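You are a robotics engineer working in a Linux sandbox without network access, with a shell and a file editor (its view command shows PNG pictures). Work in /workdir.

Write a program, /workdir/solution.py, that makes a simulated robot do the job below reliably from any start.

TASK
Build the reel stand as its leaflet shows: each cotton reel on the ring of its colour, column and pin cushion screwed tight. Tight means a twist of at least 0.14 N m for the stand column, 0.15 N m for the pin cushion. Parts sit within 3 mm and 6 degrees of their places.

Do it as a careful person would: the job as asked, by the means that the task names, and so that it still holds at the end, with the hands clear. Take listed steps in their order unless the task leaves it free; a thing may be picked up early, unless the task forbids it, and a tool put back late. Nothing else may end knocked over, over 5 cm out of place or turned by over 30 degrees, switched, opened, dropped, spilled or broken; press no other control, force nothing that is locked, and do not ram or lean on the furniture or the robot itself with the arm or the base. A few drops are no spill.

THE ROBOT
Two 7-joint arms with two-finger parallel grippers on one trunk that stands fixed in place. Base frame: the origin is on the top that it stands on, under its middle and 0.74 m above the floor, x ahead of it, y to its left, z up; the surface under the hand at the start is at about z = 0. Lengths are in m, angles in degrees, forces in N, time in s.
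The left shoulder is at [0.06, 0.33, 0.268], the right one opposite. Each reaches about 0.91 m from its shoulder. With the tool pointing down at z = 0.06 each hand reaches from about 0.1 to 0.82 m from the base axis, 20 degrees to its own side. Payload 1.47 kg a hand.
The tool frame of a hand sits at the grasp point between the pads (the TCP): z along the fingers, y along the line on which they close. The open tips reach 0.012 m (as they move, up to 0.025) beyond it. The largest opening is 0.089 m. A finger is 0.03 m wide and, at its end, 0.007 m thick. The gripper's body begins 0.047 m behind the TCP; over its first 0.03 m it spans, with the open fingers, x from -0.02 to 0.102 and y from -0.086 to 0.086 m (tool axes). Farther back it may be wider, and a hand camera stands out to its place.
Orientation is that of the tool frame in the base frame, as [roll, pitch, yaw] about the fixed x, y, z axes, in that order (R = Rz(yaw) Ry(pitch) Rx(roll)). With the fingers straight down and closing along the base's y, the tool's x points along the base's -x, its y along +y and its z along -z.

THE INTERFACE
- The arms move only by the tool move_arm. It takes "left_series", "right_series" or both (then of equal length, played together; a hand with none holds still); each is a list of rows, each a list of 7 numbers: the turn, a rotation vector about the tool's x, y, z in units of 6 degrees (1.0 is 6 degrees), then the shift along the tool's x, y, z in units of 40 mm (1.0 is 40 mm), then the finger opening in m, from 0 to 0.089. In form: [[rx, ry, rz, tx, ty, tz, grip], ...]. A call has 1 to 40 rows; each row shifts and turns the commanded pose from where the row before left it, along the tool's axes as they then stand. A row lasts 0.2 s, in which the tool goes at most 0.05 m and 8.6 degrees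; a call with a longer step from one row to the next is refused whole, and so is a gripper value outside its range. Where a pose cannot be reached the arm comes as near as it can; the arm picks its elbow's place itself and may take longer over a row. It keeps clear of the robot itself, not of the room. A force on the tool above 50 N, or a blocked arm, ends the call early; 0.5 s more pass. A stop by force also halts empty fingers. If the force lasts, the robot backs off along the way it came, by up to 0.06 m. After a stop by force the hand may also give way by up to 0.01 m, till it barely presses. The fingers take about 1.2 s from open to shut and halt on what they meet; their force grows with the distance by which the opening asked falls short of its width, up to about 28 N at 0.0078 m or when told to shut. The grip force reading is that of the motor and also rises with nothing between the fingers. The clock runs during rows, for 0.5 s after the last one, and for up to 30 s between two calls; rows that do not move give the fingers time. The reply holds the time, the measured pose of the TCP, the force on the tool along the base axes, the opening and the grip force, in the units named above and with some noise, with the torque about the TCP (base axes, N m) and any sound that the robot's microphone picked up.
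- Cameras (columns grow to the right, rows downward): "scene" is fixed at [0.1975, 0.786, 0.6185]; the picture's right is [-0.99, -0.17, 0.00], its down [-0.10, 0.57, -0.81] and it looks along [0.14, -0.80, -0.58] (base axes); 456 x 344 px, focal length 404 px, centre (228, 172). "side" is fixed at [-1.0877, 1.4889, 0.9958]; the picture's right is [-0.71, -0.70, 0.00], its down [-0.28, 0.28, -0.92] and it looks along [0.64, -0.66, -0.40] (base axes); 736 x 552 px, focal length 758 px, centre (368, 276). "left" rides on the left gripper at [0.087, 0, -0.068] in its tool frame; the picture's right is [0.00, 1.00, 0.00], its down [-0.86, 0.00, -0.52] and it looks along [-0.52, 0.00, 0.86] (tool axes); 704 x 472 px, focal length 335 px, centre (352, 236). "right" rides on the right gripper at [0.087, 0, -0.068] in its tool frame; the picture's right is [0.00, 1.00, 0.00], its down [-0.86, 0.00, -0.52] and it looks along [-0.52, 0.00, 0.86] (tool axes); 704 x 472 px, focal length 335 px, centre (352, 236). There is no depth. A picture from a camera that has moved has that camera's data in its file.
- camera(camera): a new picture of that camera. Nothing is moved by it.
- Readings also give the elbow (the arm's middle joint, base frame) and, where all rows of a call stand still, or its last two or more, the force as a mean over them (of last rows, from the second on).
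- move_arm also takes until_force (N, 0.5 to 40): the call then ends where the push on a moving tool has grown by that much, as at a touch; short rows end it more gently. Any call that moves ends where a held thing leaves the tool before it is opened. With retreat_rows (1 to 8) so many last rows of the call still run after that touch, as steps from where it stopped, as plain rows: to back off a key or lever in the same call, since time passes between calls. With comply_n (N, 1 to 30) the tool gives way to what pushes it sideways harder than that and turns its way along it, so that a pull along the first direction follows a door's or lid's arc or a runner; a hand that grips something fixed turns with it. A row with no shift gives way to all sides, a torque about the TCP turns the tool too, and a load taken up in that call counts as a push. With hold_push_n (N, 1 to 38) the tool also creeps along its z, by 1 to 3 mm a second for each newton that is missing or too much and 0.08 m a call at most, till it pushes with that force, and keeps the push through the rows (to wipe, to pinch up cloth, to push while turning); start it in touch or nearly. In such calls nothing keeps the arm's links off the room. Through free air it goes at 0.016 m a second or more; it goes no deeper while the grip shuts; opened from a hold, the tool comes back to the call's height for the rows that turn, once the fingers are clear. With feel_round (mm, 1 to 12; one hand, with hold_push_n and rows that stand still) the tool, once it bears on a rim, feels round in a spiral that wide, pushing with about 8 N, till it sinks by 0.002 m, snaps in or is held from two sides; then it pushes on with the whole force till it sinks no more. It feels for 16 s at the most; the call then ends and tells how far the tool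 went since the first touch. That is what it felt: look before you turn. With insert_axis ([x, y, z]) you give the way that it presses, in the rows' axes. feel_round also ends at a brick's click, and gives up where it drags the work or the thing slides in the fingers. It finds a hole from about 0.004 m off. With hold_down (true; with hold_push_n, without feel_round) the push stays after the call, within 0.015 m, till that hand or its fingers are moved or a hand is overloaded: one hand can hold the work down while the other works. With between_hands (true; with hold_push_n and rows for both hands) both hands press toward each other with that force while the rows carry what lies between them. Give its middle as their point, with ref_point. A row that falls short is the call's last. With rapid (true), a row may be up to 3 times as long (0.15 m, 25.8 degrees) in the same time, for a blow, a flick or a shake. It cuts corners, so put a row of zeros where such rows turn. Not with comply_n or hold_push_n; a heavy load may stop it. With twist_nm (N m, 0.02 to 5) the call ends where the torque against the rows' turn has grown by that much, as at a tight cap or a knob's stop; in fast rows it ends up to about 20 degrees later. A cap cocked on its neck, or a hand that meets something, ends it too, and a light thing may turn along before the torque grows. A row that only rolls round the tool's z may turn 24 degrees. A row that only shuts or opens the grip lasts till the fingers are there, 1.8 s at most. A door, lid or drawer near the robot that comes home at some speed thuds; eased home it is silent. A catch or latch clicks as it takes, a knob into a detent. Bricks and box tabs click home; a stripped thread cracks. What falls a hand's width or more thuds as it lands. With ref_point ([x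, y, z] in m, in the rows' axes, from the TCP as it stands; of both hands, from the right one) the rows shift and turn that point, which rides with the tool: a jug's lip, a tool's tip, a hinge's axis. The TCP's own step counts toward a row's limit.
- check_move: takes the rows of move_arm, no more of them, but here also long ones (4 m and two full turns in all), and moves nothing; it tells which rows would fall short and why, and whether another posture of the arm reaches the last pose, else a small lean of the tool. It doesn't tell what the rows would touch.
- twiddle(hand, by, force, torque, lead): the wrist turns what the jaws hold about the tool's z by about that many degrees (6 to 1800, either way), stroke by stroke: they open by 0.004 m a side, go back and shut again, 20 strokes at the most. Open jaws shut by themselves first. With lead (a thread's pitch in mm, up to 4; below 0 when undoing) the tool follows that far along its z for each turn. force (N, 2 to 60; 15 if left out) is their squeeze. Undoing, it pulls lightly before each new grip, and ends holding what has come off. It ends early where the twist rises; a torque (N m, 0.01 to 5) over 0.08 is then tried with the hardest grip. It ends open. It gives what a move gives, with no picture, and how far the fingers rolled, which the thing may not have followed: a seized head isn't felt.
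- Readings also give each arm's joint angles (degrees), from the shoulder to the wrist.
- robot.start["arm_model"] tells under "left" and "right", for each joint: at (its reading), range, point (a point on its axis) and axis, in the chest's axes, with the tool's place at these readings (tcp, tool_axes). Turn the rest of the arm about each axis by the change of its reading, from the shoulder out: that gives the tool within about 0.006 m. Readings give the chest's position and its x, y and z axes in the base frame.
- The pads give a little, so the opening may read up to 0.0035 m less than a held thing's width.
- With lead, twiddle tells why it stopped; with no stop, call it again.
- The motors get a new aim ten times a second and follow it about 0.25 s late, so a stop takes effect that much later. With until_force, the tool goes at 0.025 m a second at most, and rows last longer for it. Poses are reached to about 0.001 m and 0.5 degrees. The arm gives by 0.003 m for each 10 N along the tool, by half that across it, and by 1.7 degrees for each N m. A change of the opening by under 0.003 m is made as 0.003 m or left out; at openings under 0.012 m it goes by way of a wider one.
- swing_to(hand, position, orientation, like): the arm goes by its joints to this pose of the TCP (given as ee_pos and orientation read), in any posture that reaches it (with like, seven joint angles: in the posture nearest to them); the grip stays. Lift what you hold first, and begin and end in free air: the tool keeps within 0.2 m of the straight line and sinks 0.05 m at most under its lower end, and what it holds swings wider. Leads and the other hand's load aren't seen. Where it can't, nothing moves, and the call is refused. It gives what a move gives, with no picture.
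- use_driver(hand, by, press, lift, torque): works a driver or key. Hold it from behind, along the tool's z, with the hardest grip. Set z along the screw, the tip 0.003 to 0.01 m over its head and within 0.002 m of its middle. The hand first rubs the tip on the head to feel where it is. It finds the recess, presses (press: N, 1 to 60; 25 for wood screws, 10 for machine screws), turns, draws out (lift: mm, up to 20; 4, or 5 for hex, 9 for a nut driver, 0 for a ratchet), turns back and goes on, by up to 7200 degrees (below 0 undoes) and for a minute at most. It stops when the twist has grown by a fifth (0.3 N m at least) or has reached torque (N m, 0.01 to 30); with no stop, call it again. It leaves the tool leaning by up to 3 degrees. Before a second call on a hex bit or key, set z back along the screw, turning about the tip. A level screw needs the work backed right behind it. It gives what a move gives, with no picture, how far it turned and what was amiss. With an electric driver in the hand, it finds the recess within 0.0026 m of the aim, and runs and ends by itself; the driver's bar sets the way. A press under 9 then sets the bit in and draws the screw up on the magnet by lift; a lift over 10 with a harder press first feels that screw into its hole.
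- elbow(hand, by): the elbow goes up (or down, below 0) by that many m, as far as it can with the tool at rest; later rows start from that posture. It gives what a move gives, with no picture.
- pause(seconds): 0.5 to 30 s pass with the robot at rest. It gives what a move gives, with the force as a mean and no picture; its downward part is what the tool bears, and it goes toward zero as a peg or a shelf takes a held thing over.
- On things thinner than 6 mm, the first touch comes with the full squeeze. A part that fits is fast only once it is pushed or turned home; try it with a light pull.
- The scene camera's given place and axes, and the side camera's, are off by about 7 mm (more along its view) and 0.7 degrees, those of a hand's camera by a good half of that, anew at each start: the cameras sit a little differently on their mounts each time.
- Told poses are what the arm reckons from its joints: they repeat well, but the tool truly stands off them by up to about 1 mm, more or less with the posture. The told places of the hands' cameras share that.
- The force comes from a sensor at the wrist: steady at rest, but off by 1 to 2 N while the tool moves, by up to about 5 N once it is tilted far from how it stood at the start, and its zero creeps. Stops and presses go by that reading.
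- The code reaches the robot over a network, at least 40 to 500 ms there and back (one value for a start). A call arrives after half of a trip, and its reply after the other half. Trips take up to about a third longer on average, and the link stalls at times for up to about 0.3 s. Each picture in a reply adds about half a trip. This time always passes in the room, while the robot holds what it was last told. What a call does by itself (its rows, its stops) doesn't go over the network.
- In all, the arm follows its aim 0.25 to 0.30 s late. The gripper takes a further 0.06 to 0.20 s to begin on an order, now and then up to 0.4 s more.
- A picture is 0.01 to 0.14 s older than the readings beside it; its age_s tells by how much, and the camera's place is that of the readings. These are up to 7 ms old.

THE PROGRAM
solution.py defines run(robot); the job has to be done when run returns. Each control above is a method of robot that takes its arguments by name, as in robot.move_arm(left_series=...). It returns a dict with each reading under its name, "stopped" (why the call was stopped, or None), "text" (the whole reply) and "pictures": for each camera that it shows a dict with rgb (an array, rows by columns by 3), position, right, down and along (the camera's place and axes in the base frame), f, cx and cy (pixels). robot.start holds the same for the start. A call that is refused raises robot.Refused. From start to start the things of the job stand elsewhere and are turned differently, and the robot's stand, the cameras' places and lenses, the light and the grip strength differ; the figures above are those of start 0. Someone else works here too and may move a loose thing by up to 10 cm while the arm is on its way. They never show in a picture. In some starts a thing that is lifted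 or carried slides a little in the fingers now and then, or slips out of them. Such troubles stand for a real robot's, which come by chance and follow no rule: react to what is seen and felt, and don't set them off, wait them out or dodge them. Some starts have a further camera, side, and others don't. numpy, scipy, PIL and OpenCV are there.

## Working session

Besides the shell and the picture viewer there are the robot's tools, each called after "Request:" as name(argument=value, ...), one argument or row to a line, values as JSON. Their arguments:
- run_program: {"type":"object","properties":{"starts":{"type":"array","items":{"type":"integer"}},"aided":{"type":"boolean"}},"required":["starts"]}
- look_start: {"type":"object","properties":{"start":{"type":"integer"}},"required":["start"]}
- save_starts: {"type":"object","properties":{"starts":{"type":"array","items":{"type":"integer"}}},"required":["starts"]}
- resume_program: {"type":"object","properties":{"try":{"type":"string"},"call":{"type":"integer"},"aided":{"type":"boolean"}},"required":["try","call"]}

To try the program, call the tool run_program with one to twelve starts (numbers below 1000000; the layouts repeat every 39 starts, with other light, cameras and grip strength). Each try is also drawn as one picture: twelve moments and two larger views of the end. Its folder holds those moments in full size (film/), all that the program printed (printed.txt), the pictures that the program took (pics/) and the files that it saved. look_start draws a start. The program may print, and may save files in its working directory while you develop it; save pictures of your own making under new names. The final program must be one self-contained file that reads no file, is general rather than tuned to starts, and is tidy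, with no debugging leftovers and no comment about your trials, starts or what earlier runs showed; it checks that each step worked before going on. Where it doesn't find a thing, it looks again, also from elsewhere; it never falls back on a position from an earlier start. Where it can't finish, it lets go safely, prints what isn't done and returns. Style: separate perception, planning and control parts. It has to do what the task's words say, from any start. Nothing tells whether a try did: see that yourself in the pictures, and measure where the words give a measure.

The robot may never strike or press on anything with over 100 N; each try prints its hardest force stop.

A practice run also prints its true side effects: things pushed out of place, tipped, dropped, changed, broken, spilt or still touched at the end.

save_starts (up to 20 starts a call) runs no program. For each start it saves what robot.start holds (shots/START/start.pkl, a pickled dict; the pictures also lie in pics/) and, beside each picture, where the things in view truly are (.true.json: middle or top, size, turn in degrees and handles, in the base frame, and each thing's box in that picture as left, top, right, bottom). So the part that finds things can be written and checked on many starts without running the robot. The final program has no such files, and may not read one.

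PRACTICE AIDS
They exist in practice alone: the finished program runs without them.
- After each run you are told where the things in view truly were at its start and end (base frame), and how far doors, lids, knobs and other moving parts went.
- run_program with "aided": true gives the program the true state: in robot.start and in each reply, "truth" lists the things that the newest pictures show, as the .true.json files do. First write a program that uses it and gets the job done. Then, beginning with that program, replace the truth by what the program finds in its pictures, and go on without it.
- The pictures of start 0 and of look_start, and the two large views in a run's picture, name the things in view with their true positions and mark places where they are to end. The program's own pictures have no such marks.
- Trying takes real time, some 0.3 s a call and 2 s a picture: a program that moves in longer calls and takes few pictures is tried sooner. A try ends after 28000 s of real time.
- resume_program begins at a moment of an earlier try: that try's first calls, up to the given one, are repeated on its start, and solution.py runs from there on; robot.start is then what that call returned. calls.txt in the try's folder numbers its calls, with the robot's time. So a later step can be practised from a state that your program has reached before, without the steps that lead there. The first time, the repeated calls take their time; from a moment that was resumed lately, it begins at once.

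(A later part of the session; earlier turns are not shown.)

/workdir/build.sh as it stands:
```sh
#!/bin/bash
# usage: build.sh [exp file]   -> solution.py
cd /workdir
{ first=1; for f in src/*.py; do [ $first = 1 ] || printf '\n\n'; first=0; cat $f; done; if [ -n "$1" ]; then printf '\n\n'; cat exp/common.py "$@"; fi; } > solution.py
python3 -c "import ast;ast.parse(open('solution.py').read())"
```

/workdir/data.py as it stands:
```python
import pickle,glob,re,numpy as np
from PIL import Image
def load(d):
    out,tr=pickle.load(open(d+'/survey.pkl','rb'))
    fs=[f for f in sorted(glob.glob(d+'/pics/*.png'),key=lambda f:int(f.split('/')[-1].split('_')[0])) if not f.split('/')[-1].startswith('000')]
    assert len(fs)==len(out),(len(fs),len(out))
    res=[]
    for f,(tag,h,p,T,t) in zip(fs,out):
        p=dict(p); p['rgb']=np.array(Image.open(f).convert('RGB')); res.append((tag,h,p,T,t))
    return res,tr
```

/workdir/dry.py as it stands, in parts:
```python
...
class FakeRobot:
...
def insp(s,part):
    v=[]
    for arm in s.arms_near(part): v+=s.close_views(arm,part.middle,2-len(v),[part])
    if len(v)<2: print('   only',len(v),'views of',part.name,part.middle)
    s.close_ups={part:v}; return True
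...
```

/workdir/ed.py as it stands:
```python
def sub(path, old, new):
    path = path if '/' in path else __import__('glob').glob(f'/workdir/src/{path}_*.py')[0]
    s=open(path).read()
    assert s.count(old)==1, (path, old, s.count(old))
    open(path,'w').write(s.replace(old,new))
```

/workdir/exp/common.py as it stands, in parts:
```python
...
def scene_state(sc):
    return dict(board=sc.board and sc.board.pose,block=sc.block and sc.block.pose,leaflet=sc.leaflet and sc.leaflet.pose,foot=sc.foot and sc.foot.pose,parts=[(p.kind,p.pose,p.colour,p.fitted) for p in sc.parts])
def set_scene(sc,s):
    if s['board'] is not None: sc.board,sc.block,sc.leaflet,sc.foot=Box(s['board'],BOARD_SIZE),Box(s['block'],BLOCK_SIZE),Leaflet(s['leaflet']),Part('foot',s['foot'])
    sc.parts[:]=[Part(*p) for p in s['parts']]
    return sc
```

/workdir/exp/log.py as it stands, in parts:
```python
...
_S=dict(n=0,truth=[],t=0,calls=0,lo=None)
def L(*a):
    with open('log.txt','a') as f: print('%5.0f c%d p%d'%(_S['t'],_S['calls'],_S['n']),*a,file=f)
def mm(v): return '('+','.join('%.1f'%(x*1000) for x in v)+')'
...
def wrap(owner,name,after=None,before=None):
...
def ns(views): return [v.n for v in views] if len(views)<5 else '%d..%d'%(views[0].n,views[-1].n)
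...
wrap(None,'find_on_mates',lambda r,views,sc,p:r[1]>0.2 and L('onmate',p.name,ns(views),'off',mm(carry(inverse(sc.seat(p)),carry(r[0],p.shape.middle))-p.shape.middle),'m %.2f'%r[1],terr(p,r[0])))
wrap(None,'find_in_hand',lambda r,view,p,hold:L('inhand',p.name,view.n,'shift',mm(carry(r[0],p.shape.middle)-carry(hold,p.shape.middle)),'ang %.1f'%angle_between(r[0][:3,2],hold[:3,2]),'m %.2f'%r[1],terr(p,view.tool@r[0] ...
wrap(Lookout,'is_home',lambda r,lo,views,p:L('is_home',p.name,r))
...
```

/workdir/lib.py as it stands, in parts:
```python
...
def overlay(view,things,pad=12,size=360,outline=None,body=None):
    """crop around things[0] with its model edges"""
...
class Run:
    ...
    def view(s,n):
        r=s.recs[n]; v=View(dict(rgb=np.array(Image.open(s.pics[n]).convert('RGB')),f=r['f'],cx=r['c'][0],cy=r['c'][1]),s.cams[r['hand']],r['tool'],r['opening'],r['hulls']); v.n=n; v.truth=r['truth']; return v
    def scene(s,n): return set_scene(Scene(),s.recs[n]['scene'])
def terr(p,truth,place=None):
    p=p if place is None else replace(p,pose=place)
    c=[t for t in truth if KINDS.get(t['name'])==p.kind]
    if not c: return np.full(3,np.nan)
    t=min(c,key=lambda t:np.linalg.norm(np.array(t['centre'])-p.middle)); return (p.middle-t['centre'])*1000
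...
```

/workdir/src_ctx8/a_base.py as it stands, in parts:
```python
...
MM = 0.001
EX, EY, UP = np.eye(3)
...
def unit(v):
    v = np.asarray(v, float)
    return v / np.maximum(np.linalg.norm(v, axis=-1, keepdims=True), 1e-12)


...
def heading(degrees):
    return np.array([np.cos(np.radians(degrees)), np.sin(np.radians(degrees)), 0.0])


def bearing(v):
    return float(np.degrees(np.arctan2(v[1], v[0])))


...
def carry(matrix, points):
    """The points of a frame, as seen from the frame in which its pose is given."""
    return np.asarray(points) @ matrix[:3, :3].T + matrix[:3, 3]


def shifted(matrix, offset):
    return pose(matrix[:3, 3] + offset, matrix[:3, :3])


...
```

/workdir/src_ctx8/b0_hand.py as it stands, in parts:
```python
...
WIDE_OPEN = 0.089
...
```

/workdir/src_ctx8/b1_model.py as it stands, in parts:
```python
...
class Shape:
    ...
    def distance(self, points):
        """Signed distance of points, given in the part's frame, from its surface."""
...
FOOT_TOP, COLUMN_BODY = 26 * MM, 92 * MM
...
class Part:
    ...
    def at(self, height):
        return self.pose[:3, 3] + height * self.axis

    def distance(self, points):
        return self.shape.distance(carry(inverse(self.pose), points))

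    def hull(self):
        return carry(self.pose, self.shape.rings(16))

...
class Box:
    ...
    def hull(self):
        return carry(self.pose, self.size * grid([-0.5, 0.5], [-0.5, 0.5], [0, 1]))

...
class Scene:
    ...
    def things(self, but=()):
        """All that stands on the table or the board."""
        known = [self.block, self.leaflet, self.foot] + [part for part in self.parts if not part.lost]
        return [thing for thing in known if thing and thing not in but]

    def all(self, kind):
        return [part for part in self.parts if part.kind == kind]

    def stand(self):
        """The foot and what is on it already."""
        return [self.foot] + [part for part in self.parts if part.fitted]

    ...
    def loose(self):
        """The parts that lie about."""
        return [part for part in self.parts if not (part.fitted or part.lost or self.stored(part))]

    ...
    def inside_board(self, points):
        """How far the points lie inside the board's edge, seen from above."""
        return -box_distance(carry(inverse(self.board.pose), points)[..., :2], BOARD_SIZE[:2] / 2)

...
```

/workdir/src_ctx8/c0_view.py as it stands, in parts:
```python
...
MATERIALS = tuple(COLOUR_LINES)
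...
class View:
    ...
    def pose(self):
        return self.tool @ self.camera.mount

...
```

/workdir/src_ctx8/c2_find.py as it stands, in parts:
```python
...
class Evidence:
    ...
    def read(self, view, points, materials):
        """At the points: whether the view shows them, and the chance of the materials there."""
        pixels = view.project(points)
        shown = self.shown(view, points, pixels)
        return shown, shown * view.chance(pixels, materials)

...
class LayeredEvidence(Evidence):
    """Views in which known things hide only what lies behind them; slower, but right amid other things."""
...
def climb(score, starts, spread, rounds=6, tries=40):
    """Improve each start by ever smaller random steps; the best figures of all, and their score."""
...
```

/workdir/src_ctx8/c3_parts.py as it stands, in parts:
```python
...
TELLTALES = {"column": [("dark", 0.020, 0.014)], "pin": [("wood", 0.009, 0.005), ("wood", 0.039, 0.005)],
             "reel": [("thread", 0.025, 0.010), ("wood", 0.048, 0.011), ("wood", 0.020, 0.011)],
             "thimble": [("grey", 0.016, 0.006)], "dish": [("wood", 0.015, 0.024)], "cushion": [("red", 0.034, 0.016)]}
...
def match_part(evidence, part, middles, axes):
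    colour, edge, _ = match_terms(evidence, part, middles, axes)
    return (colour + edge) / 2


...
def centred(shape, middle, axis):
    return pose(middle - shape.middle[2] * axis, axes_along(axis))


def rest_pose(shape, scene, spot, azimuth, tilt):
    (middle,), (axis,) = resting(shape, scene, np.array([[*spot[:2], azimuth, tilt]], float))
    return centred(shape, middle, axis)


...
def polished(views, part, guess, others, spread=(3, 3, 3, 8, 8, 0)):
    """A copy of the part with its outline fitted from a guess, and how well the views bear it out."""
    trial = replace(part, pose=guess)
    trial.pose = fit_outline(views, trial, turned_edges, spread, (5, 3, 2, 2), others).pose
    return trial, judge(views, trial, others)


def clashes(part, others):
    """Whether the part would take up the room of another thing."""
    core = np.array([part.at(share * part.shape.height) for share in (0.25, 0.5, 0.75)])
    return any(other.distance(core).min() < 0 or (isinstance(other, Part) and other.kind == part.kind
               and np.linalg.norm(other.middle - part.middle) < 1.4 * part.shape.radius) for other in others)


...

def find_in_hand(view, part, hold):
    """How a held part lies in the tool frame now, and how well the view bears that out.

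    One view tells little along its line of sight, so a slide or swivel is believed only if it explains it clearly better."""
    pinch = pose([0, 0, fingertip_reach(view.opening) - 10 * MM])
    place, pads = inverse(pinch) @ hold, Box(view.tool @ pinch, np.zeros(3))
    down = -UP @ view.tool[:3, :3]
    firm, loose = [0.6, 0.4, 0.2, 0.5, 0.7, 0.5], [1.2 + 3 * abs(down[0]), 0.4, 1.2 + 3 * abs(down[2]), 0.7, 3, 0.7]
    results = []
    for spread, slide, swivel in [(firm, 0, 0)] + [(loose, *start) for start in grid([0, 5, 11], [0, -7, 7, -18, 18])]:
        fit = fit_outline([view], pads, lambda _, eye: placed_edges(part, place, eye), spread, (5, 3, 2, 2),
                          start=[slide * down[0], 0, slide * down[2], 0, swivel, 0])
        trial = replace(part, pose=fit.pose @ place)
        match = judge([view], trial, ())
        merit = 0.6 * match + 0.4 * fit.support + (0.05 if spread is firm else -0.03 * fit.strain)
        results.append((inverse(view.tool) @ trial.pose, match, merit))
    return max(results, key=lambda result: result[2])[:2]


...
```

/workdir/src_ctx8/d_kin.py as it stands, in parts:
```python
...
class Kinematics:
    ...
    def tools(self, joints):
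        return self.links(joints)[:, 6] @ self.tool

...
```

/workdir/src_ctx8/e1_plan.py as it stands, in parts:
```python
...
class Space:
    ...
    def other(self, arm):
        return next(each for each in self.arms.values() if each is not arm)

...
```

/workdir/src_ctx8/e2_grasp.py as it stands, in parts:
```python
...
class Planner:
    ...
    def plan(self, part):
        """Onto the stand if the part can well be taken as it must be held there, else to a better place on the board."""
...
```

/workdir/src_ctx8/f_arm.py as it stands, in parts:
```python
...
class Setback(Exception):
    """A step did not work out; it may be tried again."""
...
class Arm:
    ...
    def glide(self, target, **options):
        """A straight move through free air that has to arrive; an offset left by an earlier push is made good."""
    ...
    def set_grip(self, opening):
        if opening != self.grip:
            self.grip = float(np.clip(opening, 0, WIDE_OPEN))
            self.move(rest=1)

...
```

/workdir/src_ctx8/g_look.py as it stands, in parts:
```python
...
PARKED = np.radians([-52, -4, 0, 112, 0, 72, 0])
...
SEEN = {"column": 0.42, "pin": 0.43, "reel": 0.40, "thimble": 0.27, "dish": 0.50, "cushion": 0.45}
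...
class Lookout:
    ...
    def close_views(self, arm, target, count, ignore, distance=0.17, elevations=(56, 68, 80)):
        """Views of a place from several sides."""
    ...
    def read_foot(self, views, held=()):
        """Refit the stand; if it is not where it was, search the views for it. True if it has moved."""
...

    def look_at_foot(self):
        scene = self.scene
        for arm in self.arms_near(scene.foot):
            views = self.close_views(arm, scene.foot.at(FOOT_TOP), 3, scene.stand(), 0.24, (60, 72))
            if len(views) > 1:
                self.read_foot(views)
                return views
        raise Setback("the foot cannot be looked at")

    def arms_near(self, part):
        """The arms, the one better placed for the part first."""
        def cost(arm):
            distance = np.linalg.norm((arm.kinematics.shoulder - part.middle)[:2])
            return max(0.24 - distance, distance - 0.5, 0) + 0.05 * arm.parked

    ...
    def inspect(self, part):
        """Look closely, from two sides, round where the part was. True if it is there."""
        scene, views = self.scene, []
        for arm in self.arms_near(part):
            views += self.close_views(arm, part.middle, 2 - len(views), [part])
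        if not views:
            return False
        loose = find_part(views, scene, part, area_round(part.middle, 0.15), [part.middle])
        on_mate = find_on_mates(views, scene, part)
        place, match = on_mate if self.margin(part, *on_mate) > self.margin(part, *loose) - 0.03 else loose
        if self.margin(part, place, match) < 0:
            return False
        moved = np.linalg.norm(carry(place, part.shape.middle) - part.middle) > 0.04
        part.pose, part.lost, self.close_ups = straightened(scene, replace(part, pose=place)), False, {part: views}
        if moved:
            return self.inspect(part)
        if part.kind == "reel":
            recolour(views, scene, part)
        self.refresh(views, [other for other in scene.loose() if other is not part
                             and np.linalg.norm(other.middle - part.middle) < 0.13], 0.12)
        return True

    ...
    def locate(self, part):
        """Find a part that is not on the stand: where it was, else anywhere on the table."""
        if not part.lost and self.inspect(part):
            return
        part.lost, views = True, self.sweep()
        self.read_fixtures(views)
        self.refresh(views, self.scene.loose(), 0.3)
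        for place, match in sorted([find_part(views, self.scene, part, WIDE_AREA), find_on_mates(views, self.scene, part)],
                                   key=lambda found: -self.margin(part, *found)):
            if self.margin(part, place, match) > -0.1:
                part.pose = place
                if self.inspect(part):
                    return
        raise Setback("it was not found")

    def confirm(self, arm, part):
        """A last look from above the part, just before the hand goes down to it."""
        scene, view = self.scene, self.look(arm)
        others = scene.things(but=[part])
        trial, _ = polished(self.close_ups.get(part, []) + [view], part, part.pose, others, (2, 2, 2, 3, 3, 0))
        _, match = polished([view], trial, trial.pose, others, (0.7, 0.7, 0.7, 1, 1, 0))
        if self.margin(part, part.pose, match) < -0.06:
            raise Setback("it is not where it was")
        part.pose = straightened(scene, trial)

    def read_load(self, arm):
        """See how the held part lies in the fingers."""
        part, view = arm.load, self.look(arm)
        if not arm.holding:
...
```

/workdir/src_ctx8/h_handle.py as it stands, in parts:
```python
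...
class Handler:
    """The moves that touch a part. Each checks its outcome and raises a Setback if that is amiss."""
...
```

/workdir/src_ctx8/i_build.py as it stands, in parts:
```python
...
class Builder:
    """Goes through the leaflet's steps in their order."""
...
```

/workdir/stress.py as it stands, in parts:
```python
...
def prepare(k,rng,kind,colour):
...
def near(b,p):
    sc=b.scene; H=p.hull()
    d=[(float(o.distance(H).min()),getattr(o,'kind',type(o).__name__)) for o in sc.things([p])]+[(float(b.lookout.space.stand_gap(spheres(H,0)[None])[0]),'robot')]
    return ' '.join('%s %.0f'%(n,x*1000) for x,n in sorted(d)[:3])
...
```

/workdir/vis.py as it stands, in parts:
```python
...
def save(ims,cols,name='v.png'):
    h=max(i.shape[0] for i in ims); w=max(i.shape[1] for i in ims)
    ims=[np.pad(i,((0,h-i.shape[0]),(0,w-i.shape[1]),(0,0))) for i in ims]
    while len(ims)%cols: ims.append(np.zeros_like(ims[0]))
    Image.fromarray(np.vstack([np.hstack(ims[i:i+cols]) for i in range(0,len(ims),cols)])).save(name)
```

View /workdir/runs/022_start1033/film.png

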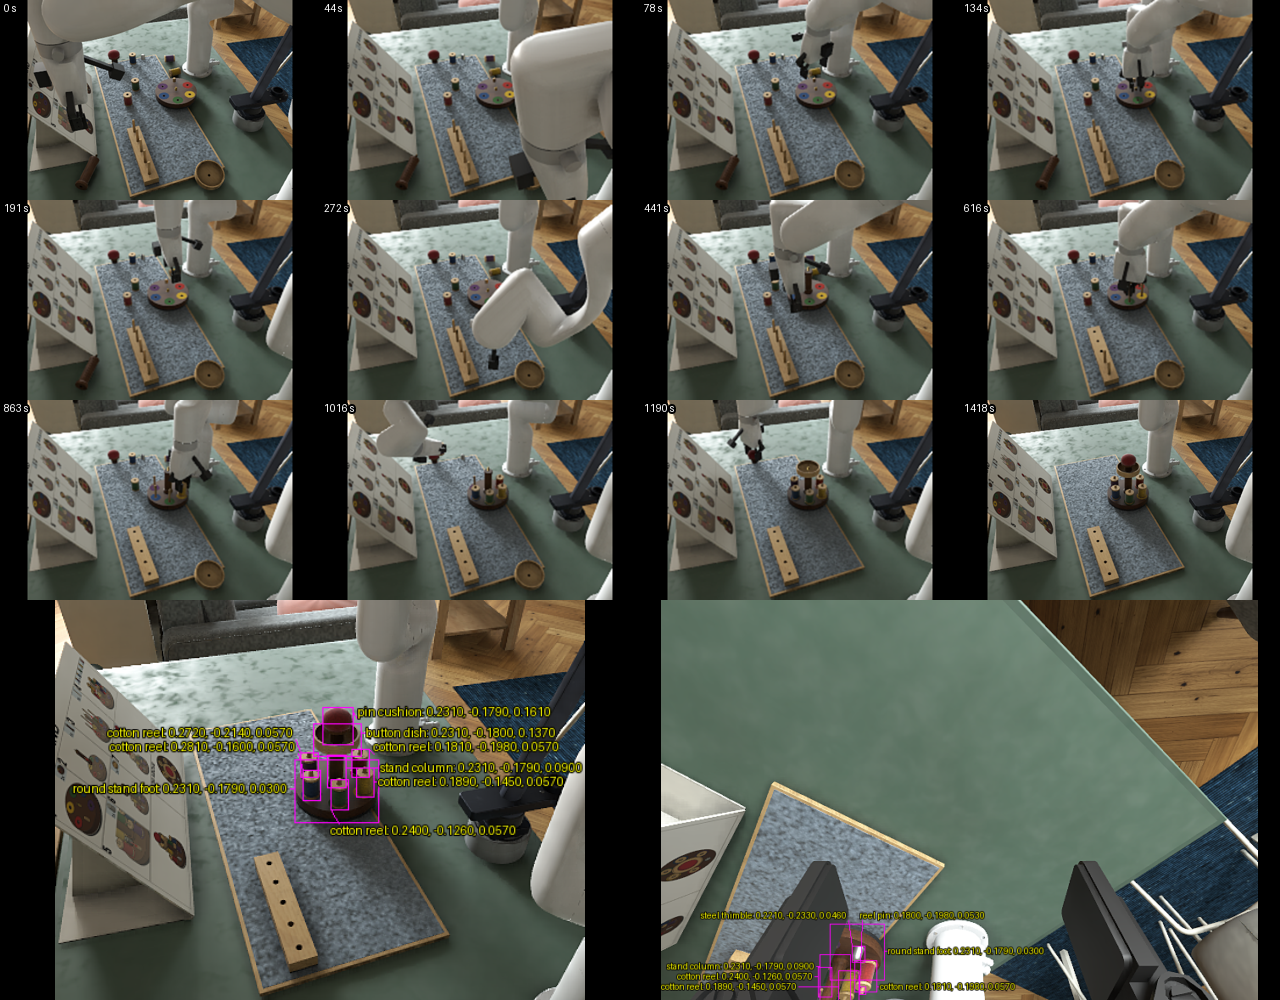

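```bash
cd /workdir; cp -r src src_ok022; ls runs/022_start1033 runs/022_start1033/film; cat stress.py t_cases.py; ls cases | wc -l
```

```text
runs/022_start1033:
calls.txt
film
film.png
pics
printed.txt
solution.py

runs/022_start1033/film:
00_0s.png
01_44s.png
02_78s.png
03_134s.png
04_191s.png
05_272s.png
06_441s.png
07_616s.png
08_863s.png
09_1016s.png
10_1190s.png
11_1418s.png
"""displace one part at random and see whether it can be planned for"""
from dry import *
import dry; Planner.plan=dry._plan
def prepare(k,rng,kind,colour):
    ts=layout(k,rng); b=Builder(FakeRobot(pickle.load(open(f'shots/{k}/start.pkl','rb'))))
    set_scene(b.scene,scene_state(ts)); sc=b.scene; sc.parts.append(Part('peg',pose(),fitted=True)); sc.move_foot(sc.foot.pose)
    for a in b.lookout.arms.values(): a.joints=a.waiting=PARKED; a.pose=a.aim=a.kinematics.tools(PARKED)[0]
    sh=b.planner.foot_shift()
    if sh is not None: sc.foot.pose=shifted(sc.foot.pose,sh)
    order=list(FITTINGS)
    for p in sc.parts:
        if p.kind in order and order.index(p.kind)<order.index(kind): p.fitted=True
    sc.move_foot(sc.levelled(sc.foot.pose))
    return b,next(p for p in sc.all(kind) if p.colour==colour)
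def restore(c):
    b=Builder(FakeRobot(pickle.load(open(f"shots/{c['k']}/start.pkl",'rb')))); set_scene(b.scene,c['scene'])
    for a in b.lookout.arms.values(): a.joints=a.waiting=PARKED; a.pose=a.aim=a.kinematics.tools(PARKED)[0]
    return b,b.scene.parts[c['index']]
def near(b,p):
    sc=b.scene; H=p.hull()
    d=[(float(o.distance(H).min()),getattr(o,'kind',type(o).__name__)) for o in sc.things([p])]+[(float(b.lookout.space.stand_gap(spheres(H,0)[None])[0]),'robot')]
    return ' '.join('%s %.0f'%(n,x*1000) for x,n in sorted(d)[:3])
if __name__=='__main__':
  for seed in range(int(sys.argv[1]),int(sys.argv[2])):
    rng=np.random.default_rng(seed); k=int(rng.integers(39)); kind=rng.choice(['column','column','reel','reel','reel','thimble','dish','cushion','pin'])
    b,p=prepare(k,rng,kind,rng.choice(COLOURS) if kind in('reel','pin') else ''); sc=b.scene; m=p.middle
    tilt=p.tilt if rng.random()<0.7 else {'reel':90,'thimble':90,'cushion':70}.get(kind,p.tilt)
    if kind=='pin': tilt=90; m=(m+sc.foot.middle)/2
    if kind=='dish': tilt=0
    for _ in range(200):
        p.pose=rest_pose(p.shape,sc,m+0.1*np.sqrt(rng.random())*heading(rng.random()*360),rng.random()*360,tilt); H=np.vstack([p.hull(),np.linspace(p.at(0),p.at(p.shape.height),9)])
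        if min(o.distance(H).min() for o in sc.things([p]))>(0.0 if kind=='pin' else 0.008) and b.lookout.space.stand_gap(spheres(H,0)[None])[0]>0.02 and (kind=='pin' or p.middle[2]<0.045) and np.ptp(sc.floor(H))<0.012: break
    t=time.time(); pl=b.planner.plan(p)
    print(seed,'L%d'%k,kind,(p.middle*1000).round(),'t%.0f az%.0f'%(p.tilt,bearing(p.axis)),near(b,p),'->',pl and '%s %s cost %.1f'%(pl.tilt,pl.arm.name,pl.cost),'%.0fs'%(time.time()-t),flush=True)
    if not pl or pl.cost>10: pickle.dump(dict(k=k,scene=scene_state(sc),index=sc.parts.index(p)),open(f'cases/{seed}.pkl','wb'))
from stress import *
for f in sorted(glob.glob('cases/*.pkl')):
    c=pickle.load(open(f,'rb')); b,p=restore(c); t=time.time(); s='%s L%d %s %s t%.0f %s'%(f[6:-4],c['k'],p.kind,(p.middle*1000).round(),p.tilt,near(b,p))
    ok=b.attempt('x',b.mount,p); print(s,ok,'%.0fs'%(time.time()-t),flush=True)
13
```

```bash
cd /workdir && export OMP_NUM_THREADS=1 OPENBLAS_NUM_THREADS=1 && cat > t_36.py <<'EOF'
from stress import *
rng=np.random.default_rng(0)
b,p=prepare(36,rng,'thimble','')
sc=b.scene; m=p.middle
print(m, 'inside board',sc.inside_board(m), 'leaflet',sc.leaflet.pose[:3,3], bearing(sc.leaflet.pose[:3,0]), near(b,p))
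for az in range(0,360,30):
    p.pose=rest_pose(p.shape,sc,m,az,90); b.planner.carried=[]
    t=time.time(); pl=b.planner.plan(p)
    print(az,(p.middle*1000).round(),'%.0f'%p.tilt,pl and '%s %s cost %.1f'%(pl.tilt,pl.arm.name,pl.cost),'%.0fs'%(time.time()-t),flush=True)
EOF
python3 t_36.py; grep -h "PLAN thimble" runs/019_start36/log.txt
```

```text
[ 0.492  -0.11    0.0095] inside board -0.013180585201436112 leaflet [ 0.5066 -0.0207  0.    ] 0.0 Leaflet 3 foot 104 reel 121
0 [ 492. -110.   10.] 90 90 left cost 8.6 5s
30 [ 492. -110.   10.] 90 None 6s
60 [ 492. -110.   10.] 90 None 5s
90 [ 492. -110.   10.] 90 90 left cost 10.3 3s
120 [ 492. -110.    9.] 90 None 5s
150 [ 492. -110.   10.] 90 None 6s
180 [ 492. -110.   10.] 90 0 right cost 8.3 4s
210 [ 492. -110.   10.] 90 None 5s
240 [ 492. -110.   10.] 90 None 6s
270 [ 492. -110.   10.] 90 90 left cost 10.4 4s
300 [ 492. -110.   10.] 90 None 5s
330 [ 492. -110.   10.] 90 None 5s
  838 c433 p100 PLAN thimble (492.3,-110.2,10.1) t90 az5 -> (90, 'right', 'cost 4.4 lean 90 open 0.033') dt 4
  872 c454 p104 PLAN thimble (425.6,-198.4,18.3) t91 az-45 -> (0, 'right', 'cost 5.9 lean 53 open 0.033') dt 2
  912 c478 p108 PLAN thimble (426.1,-196.1,20.1) t0 az0 -> (None, 'right', 'cost 3.7 lean 0 open 0.032') dt 1
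```

```bash
cd /workdir && export OMP_NUM_THREADS=1 OPENBLAS_NUM_THREADS=1 && (timeout 550 python3 stress.py 1000 1080 > stA.txt 2>&1 &) ; timeout 550 python3 stress.py 1080 1160 > stB.txt 2>&1; sleep 8; cat stA.txt stB.txt | wc -l; grep -h "None [0-9]*s$" stA.txt stB.txt | grep -e "-> None [0-9]*s"
```

```text
160
```

```bash
cd /workdir && cat exp/drop.py && grep -n "" runs/021_start428/log.txt | sed -n '/DROP/p' | head; grep -n "p9[5-9] \|p10[0-9] " runs/021_start428/log.txt | cut -c1-190 | head -40; tail -5 runs/021_start428/log.txt | cut -c1-200
```

```text
# ---- development: let go of loads at random, to practise the recovery
_D=dict(rng=None,plan=None,lifts={},armed=False)
_swing0=Arm.swing
def _armed(r,h,plan,part):
    if _D['rng'] is None:
        _D['rng']=rng=np.random.default_rng(int(abs(h.lookout.arms['left'].robot.start['left_ee_pos'][0])*1e4))
        _D['plan']={('pin',int(rng.integers(5))),('reel',int(rng.integers(5))),(str(rng.choice(['thimble','dish','cushion','pin','column'])),0)}
        L('DROPPLAN',_D['plan'])
    k=_D['lifts'].get(part.kind,0); _D['lifts'][part.kind]=k+1
    _D['armed']=(part.kind,k) in _D['plan']
wrap(Handler,'take',_armed)
def _swing(self,target,joints):
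    if self.load and _D['armed'] and np.linalg.norm(target[:3,3]-self.pose[:3,3])>0.03:
        _D['armed']=False
        q=self.joints+_D['rng'].uniform(0.15,1.0)*(joints-self.joints)
        _swing0(self,self.kinematics.tools(q)[0],q)
        L('DROP',self.load.name,mm(self.pose[:3,3]))
        self.set_grip(min(self.opening+0.012,WIDE_OPEN)); self.set_grip(0.0)
        raise Setback('dropped on purpose')
    _swing0(self,target,joints)
Arm.swing=_swing
24:  143 c81 p23 DROPPLAN {('dish', 0), ('pin', 1), ('reel', 0)}
60:  393 c161 p38 DROP pin for the yellow ring (403.1,90.6,203.7)
128:  627 c309 p71 DROP red reel (326.9,39.6,213.4)
177:  844 c434 p95 find purple reel [93, 94] (467.2,-10.0,30.7) m 0.74 err(-0.8,0.0,-0.3) tilt 1/0
178:  844 c434 p95 PLAN purple reel (467.2,-10.0,30.7) t0 az0 -> (None, 'right', 'cost 1.3 lean 0 open 0.044') dt 0
179:  846 c437 p96 confirmed purple reel err(-0.8,0.0,-0.3) tilt 0/0 m 0.64
180:  854 c440 p96 shut right (467.1,-9.9,58.4) op 0.0301
181:  861 c445 p97 inhand purple reel 96 shift (-0.2,0.1,-0.0) ang 0.3 m 0.68 err(-0.6,-0.5,-0.7) tilt 0/0 | before err(-0.5,-0.7,-0.7) tilt 0/0
182:  861 c445 p97 foot [96] (350.6,-1.9,29.0) yaw -0.1 sup 0.77 n 134 err(-0.4,-0.9,-1.0) tilt 0/0 
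183:  865 c448 p98 inhand purple reel 97 shift (-0.0,-0.1,0.0) ang 0.2 m 0.62 err(-0.3,0.2,-0.3) tilt 0/0 | before err(-0.4,0.1,-0.3) tilt 0/0
184:  865 c448 p98 foot [97] (350.2,-1.9,29.0) yaw -0.1 sup 0.84 n 99 err(-0.8,-0.9,-1.0) tilt 0/0 
185:  877 c451 p98 press_home True z over seat (-0.5,0.6,-0.5)
186:  884 c456 p99 foot [98] (350.3,-1.9,29.0) yaw -0.0 sup 0.77 n 195 err(-0.7,-0.9,-1.0) tilt 0/0 
187:  884 c456 p99 onmate purple reel [98] off (-0.6,-0.6,1.1) m 0.72 err(-0.3,-1.2,1.1) tilt 1/0
188:  884 c456 p99 is_home purple reel True
189:  898 c464 p101 find red reel [99, 100] (308.4,55.3,46.8) m 0.26 err(-22.6,21.3,-51.2) tilt 83/55
190:  898 c464 p101 SWEEP
 1215 c660 p161 find_leaflet (523.0,-68.0,0.0) -1 m 0.82
 1215 c660 p161 find red reel 149..160 (327.1,43.8,55.5) m 0.28 tilt 1
 1215 c660 p161 onmate red reel 149..160 off (0.3,-0.8,10.4) m 0.25 err(-7.4,10.1,-30.6) tilt 1/55
 1215 c660 p161 RECOVER Setback('it was not found') ['mount', 'locate']
 1225 c661 p161 END cpu 106
```

```bash
cd /workdir && export OMP_NUM_THREADS=1 OPENBLAS_NUM_THREADS=1 && cat > t_lodge.py <<'EOF'
from lib import *
r=Run('021_start428')
ims=[]
for n in (99,100,98,97):
    v=r.view(n); sc=r.scene(n)
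    ims.append(overlay(v,[sc.foot],pad=70,size=420))
Image.fromarray(np.hstack(ims)).save('v.png')
print([t for t in r.recs[100]['truth'] if t['name']=='cotton reel'])
EOF
python3 t_lodge.py
```

```text
[{'name': 'cotton reel', 'centre': [0.331, 0.034, 0.098], 'size': [0.03, 0.029, 0.044], 'yaw': 84.0, 'tilt': 55, 'foot_top_z': [0.069, 0.127]}, {'name': 'cotton reel', 'centre': [0.377, 0.046, 0.057], 'size': [0.03, 0.029, 0.044], 'yaw': 83.0, 'tilt': 0, 'foot_top_z': [0.035, 0.079]}, {'name': 'cotton reel', 'centre': [0.404, -0.002, 0.057], 'size': [0.03, 0.029, 0.044], 'yaw': -54.0, 'tilt': 180, 'foot_top_z': [0.035, 0.079]}, {'name': 'cotton reel', 'centre': [0.378, -0.048, 0.057], 'size': [0.03, 0.029, 0.044], 'yaw': -118.0, 'tilt': 0, 'foot_top_z': [0.035, 0.079]}, {'name': 'cotton reel', 'centre': [0.323, -0.048, 0.057], 'size': [0.03, 0.029, 0.044], 'yaw': 140.0, 'tilt': 0, 'foot_top_z': [0.035, 0.079]}]
```

View /workdir/v.png

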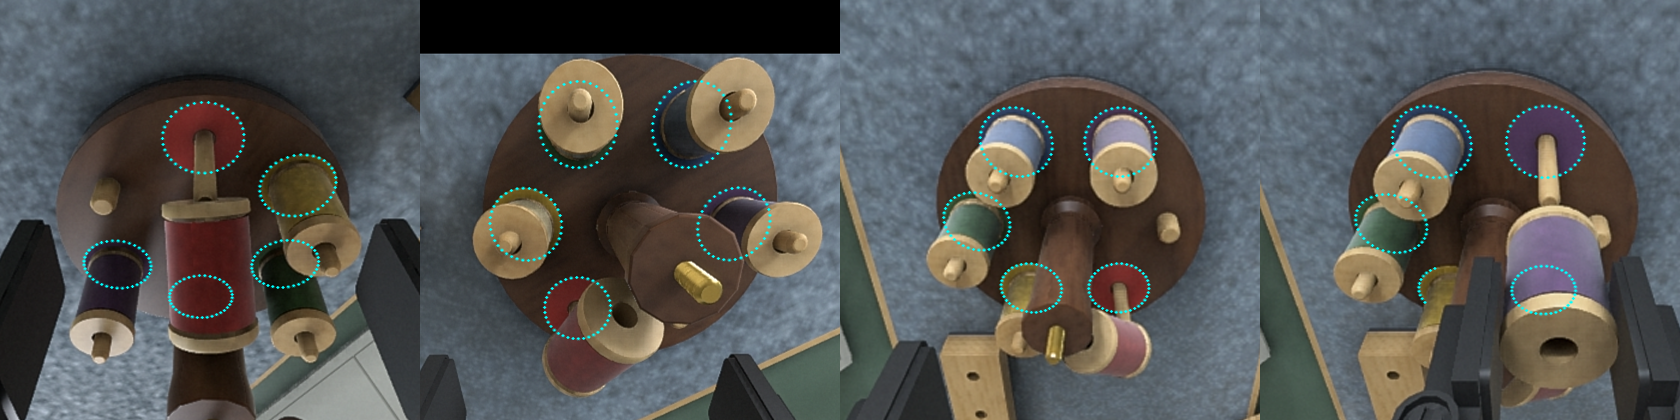

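```bash
cd /workdir && for f in runs/01[4-9]_start*/log.txt runs/020_start*/log.txt; do grep -H -E "slipped|left the|leaves|no longer|thud" $f | cut -c1-260 | head -4; done | sed 's#runs/##; s#/log.txt##' | head -50
```

```text
014_start0:  846 c403 p92   reply right [] (440.0,19.2,119.0) op 0.0000 F [ 0.6 -1.  -0.7] stopped in row 5 (right hand): the held thing left the tool; the commanded pose is now the measured one
014_start0:  846 c403 p92 RECOVER Setback('a move ended early (stopped in row 5 (right hand): the held thing left the tool; the commanded pose is now the measured one)') ['mount', 'take', 'glide']
016_start4:  651 c304 p67   reply right ['hand', 'position', 'orientation', 'like'] (426.2,-136.0,170.7) op 0.0000 F [-1.6  4.7  1.4] stopped (right hand): the held thing left the tool
016_start4:  651 c304 p67 RECOVER Setback('a swing ended early (stopped (right hand): the held thing left the tool; the commanded pose is now the measured one)') ['mount', 'fit', 'insert', 'bring_over_seat', 'approach', 'travel', 'swing']
017_start12: 1046 c433 p91   reply left [] (181.4,-153.6,119.1) op 0.0000 F [ 0.  -0.7 -0.1] stopped in row 5 (left hand): the held thing left the tool
017_start12: 1046 c433 p91 RECOVER Setback('a move ended early (stopped in row 5 (left hand): the held thing left the tool; the commanded pose is now the measured one)') ['mount', 'take', 'glide']
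017_start8:  196 c103 p27   reply left ['hand', 'position', 'orientation', 'like'] (335.6,57.0,179.4) op 0.0000 F [-0.7 -0.5  0.4] stopped (left hand): the held thing left the tool
017_start8:  196 c103 p27 RECOVER Setback('a swing ended early (stopped (left hand): the held thing left the tool; the commanded pose is now the measured one)') ['mount', 'fit', 'insert', 'bring_over_seat', 'approach', 'travel', 'swing']
017_start8:  411 c152 p35   reply right [] (418.0,111.2,150.6) op 0.0000 F [ 0.1 -0.3  0. ] stopped in row 5 (right hand): the held thing left the tool
017_start8:  411 c152 p35 RECOVER Setback('a move ended early (stopped in row 5 (right hand): the held thing left the tool; the commanded pose is now the measured one)') ['mount', 'take', 'glide']
018_start19:  271 c139 p35   reply right ['hand', 'position', 'orientation', 'like'] (278.2,-4.8,105.1) op 0.0000 F [ 0.1 -0.6  0.1] stopped (right hand): the held thing left the tool
018_start19:  271 c139 p35 RECOVER Setback('a swing ended early (stopped (right hand): the held thing left the tool; the commanded pose is now the measured one)') ['mount', 'set_down', 'approach', 'travel', 'swing']
018_start28:  606 c259 p56   reply left ['hand', 'position', 'orientation', 'like'] (287.5,-25.5,214.0) op 0.0000 F [-1.1 -0.8 -0.1] heard: thud | stopped (left hand): the held thing left the tool
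018_start28:  606 c259 p56 RECOVER Setback('a swing ended early (stopped (left hand): the held thing left the tool; the commanded pose is now the measured one)') ['mount', 'fit', 'insert', 'bring_over_seat', 'approach', 'travel', 'swing']
018_start28: 1188 c482 p96   reply left [] (212.2,-84.9,102.2) op 0.0216 F [0.5 0.2 0. ] heard: thud
018_start28: 1423 c580 p113   reply left [] (220.4,-74.3,100.2) op 0.0216 F [ 0.  -0.3  0.3] heard: thud
018_start37:  215 c98 p26   reply left ['hand', 'position', 'orientation', 'like'] (464.4,260.3,315.5) op 0.0000 F [-0.3  0.1 -0.3] stopped (left hand): the held thing left the tool
018_start37:  215 c98 p26 RECOVER Setback('a swing ended early (stopped (left hand): the held thing left the tool; the commanded pose is now the measured one)') ['mount', 'set_down', 'approach', 'travel', 'swing']
019_start19:  307 c159 p39   reply right [] (267.4,4.3,99.2) op 0.0000 F [ 0.3 -1.7 -0.3] stopped in row 5 (right hand): the held thing left the tool
019_start19:  307 c159 p39 RECOVER Setback('a move ended early (stopped in row 5 (right hand): the held thing left the tool; the commanded pose is now the measured one)') ['mount', 'take', 'glide']
019_start28:  958 c458 p107   reply right ['hand', 'position', 'orientation', 'like'] (444.7,-149.7,119.2) op 0.0000 F [ 0.6  1.1 -0.8] stopped (right hand): the held thing left the tool
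019_start28:  958 c458 p107 RECOVER Setback('a swing ended early (stopped (right hand): the held thing left the tool; the commanded pose is now the measured one)') ['mount', 'fit', 'insert', 'bring_over_seat', 'approach', 'travel', 'swing']
019_start37:  268 c125 p30   reply right ['hand', 'position', 'orientation', 'like'] (397.7,-56.4,231.9) op 0.0000 F [5.  1.7 7.9] stopped (right hand): the held thing left the tool
019_start37:  268 c125 p30 RECOVER Setback('a swing ended early (stopped (right hand): the held thing left the tool; the commanded pose is now the measured one)') ['mount', 'set_down', 'approach', 'travel', 'swing']
020_start401:  898 c450 p101   reply right ['hand', 'position', 'orientation', 'like'] (359.5,-152.3,147.6) op 0.0000 F [-0.6  2.4  2.2] heard: thud | stopped (right hand): the held thing left the tool
020_start401:  898 c450 p101 RECOVER Setback('a swing ended early (stopped (right hand): the held thing left the tool; the commanded pose is now the measured one)') ['mount', 'fit', 'insert', 'bring_over_seat', 'approach', 'travel', 'swing']
020_start415:  153 c81 p23   reply right ['hand', 'position', 'orientation', 'like'] (269.7,210.4,94.4) op 0.0000 F [ 0.3  0.4 -0.4] stopped (right hand): the held thing left the tool
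020_start415:  153 c81 p23 RECOVER Setback('a swing ended early (stopped (right hand): the held thing left the tool; the commanded pose is now the measured one)') ['mount', 'set_down', 'approach', 'travel', 'swing']
```

```bash
cd /workdir && export OMP_NUM_THREADS=1 OPENBLAS_NUM_THREADS=1 && cat ed.py && python3 - <<'EOF'
from ed import sub
sub('c3','''def find_in_hand(view, part, hold):''','''def find_lodged(views, scene, part, holder):
    """The same for a part that has fallen onto the holder or leans against it."""
    shape, others = part.shape, scene.things(but=[part])
    evidence, random = LayeredEvidence(views, others), np.random.default_rng(0)

    def has_room(middles):
        room = np.min([thing.distance(middles) for thing in others], 0)
        return (room > 0.7 * min(shape.radius, shape.height / 2)) & (room < shape.bound)

    def score(figures):
        return match_part(evidence, part, figures[:, :3], unit(figures[:, 3:])) * has_room(figures[:, :3])

    low, high = holder.hull().min(0) - shape.bound, holder.hull().max(0) + shape.bound
    middles = random.uniform([*low[:2], 0.01], [*high[:2], 0.18], (150000, 3))
    middles = middles[has_room(middles)]
    material = MATERIALS.index(part.colour if part.kind == "reel" else TELLTALES[part.kind][0][0])
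    shown, chances = np.sum([evidence.read(view, middles, material) for view in views], 0)
    weights = (chances / (shown + 1)) ** 6 + 1e-9
    starts = np.column_stack([random.choice(middles, 160, p=weights / weights.sum()), unit(random.normal(size=(160, 3)))])
    figures, _ = climb(score, starts, [6 * MM] * 3 + [0.7] * 3, rounds=9)
    axis = unit(figures[3:]) * (-1 if part.kind in ("pin", "reel") and figures[5] < 0 else 1)
    trial, match = polished(views, part, centred(shape, figures[:3], axis), others)
    return trial.pose, match * (not clashes(trial, others))


def find_in_hand(view, part, hold):''')
EOF
cat > t_lodge.py <<'EOF'
from lib import *
r=Run('021_start428')
vs=[r.view(n) for n in (99,100)]; sc=r.scene(100)
p=[p for p in sc.all('reel') if p.colour=='red'][0]
t=time.time(); pl,m=find_lodged(vs,sc,p,sc.foot); print(m,terr(p,vs[0].truth,pl),replace(p,pose=pl).tilt,time.time()-t)
p.pose=pl
Image.fromarray(np.hstack([overlay(v,[p],pad=40,size=300) for v in vs])).save('v.png')
from stress import *
b=Builder(FakeRobot(pickle.load(open(f"shots/{428%39}/start.pkl",'rb')))); set_scene(b.scene,scene_state(sc))
for a in b.lookout.arms.values(): a.joints=a.waiting=PARKED; a.pose=a.aim=a.kinematics.tools(PARKED)[0]
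q=b.scene.parts[sc.parts.index(p)]; t=time.time(); pl=b.planner.plan(q); print(pl and (pl.tilt,pl.cost,pl.grasp.lean),time.time()-t)
EOF
python3 t_lodge.py
```

```text
def sub(path, old, new):
    path = path if '/' in path else __import__('glob').glob(f'/workdir/src/{path}_*.py')[0]
    s=open(path).read()
    assert s.count(old)==1, (path, old, s.count(old))
    open(path,'w').write(s.replace(old,new))
0.6681251099139816 [-0.5613 -0.6457 -0.2262] 54.74456114855603 36.258241176605225
(0, np.float64(4.54670833539981), 35.372280574278015) 1.095991611480713
```

```bash
cd /workdir && export OMP_NUM_THREADS=1 OPENBLAS_NUM_THREADS=1 && python3 - <<'EOF'
from ed import sub
sub('c3','''    shape, others = part.shape, scene.things(but=[part])
    evidence, random = LayeredEvidence(views, others), np.random.default_rng(0)
''','''    shape, random = part.shape, np.random.default_rng(0)
    others = [thing for thing in scene.things(but=[part]) if thing.distance(holder.hull()).min() < 0.08]
    evidence = LayeredEvidence(views, others)
''')
sub('g','''        """Find a part that is not on the stand: where it was, else anywhere on the table."""''',
'''        """Find a part that is not on the stand: where it was, else anywhere on the table, else on other things."""''')
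sub('g','''                if self.inspect(part):
                    return
        raise Setback("it was not found")
''','''                if self.inspect(part):
                    return
        self.search_holders(part)

    def search_holders(self, part):
        """Look closely at the things on which a fallen part can lodge."""
        scene, finds = self.scene, [(part.pose, 0.0, [])]
        dishes = [other for other in scene.loose() if other.kind == "dish"]
        for holder in [scene.foot, scene.block] + dishes:
            views = self.views_round(holder, scene.stand())
            if len(views) > 1:
                finds.append((*find_lodged(views, scene, part, holder), views))
        place, match, views = max(finds, key=lambda found: found[1])
        if match < SEEN[part.kind]:
            raise Setback("it was not found")
        part.pose, part.lost, self.close_ups = place, False, {part: views}
''')
sub('g','''    def look_at_foot(self):
        scene = self.scene
        for arm in self.arms_near(scene.foot):
            views = self.close_views(arm, scene.foot.at(FOOT_TOP), 3, scene.stand(), 0.24, (60, 72))
            if len(views) > 1:
                self.read_foot(views)
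                return views
        raise Setback("the foot cannot be looked at")

    def arms_near(self, part):
        """The arms, the one better placed for the part first."""
        def cost(arm):
            distance = np.linalg.norm((arm.kinematics.shoulder - part.middle)[:2])
''','''    def views_round(self, thing):
        """Views of a large thing from several sides; none if there are not two at least."""
        target = thing.pose[:3, 3] + FOOT_TOP * UP
        for arm in self.arms_near(target):
            views = self.close_views(arm, target, 3, self.scene.stand(), 0.24, (60, 72))
            if len(views) > 1:
                return views
        return []

    def look_at_foot(self):
        views = self.views_round(self.scene.foot)
        if not views:
            raise Setback("the foot cannot be looked at")
        self.read_foot(views)
        return views

    def arms_near(self, point):
        """The arms, the one better placed for the point first."""
        def cost(arm):
            distance = np.linalg.norm((arm.kinematics.shoulder - point)[:2])
''')
sub('g','''        for arm in self.arms_near(part):
            views += self.close_views''','''        for arm in self.arms_near(part.middle):
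            views += self.close_views''')
sub('g','''            views = self.views_round(holder, scene.stand())
            if len(views) > 1:
''','''            views = self.views_round(holder)
            if views:
''')
sub('/workdir/dry.py','s.arms_near(part)','s.arms_near(part.middle)')
sub('/workdir/exp/log.py',"wrap(None,'find_in_hand'","wrap(None,'find_lodged',lambda r,views,sc,p,h:L('LODGED',p.name,getattr(h,'kind','block'),ns(views),mm(carry(r[0],p.shape.middle)),'m %.2f'%r[1],terr(p,r[0]),'dt %.0f'%_S['dt']))\nwrap(None,'find_in_hand'")
EOF
python3 t_lodge.py
cat > exp/drop2.py <<'EOF'
# ---- development: let go of loads over the stand or the block, to practise the recovery
_D=dict(rng=None,plan=None,lifts={},armed=None)
def _let_go(arm):
    L('DROP',arm.load.name,mm(arm.pose[:3,3]))
    arm.set_grip(min(arm.opening+0.012,WIDE_OPEN)); arm.set_grip(0.0)
    raise Setback('dropped on purpose')
_take0=Handler.take
def _take(h,plan,part):
    if _D['rng'] is None:
        _D['rng']=rng=np.random.default_rng(int(abs(h.lookout.arms['left'].robot.start['left_ee_pos'][0])*1e4))
        _D['plan']={('pin',int(rng.integers(2))):'lift',('pin',3+int(rng.integers(3))):'stand',('reel',1+int(rng.integers(4))):'stand',(str(rng.choice(['thimble','dish','cushion'])),0):'stand'}
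        L('DROPPLAN',_D['plan'])
    _take0(h,plan,part)
    _D['armed']=None
    if plan.tilt is None:
        k=_D['lifts'].get(part.kind,0); _D['lifts'][part.kind]=k+1
        _D['armed']=_D['plan'].get((part.kind,k))
    if _D['armed']=='lift':
        _D['armed']=None; arm=plan.arm
        arm.glide(shifted(arm.aim,0.01*UP+0.012*heading(360*_D['rng'].random()))); _let_go(arm)
Handler.take=_take
def _over(r,h,arm):
    if _D['armed']=='stand':
        _D['armed']=None; rng=_D['rng']
        inward=(h.scene.foot.middle-(arm.pose@arm.grasp.hold)[:3,3])*[1,1,0]
        arm.glide(shifted(arm.aim,0.02*UP)); arm.glide(shifted(arm.aim,0.3*inward+0.02*rng.random()*heading(360*rng.random()))); _let_go(arm)
wrap(Handler,'bring_over_seat',_over)
EOF
./build.sh exp/log.py exp/drop2.py
```

```text
0.6681251099139816 [-0.5613 -0.6457 -0.2262] 54.74456114855603 32.23765730857849
(0, np.float64(4.54670833539981), 35.372280574278015) 1.2318968772888184
```

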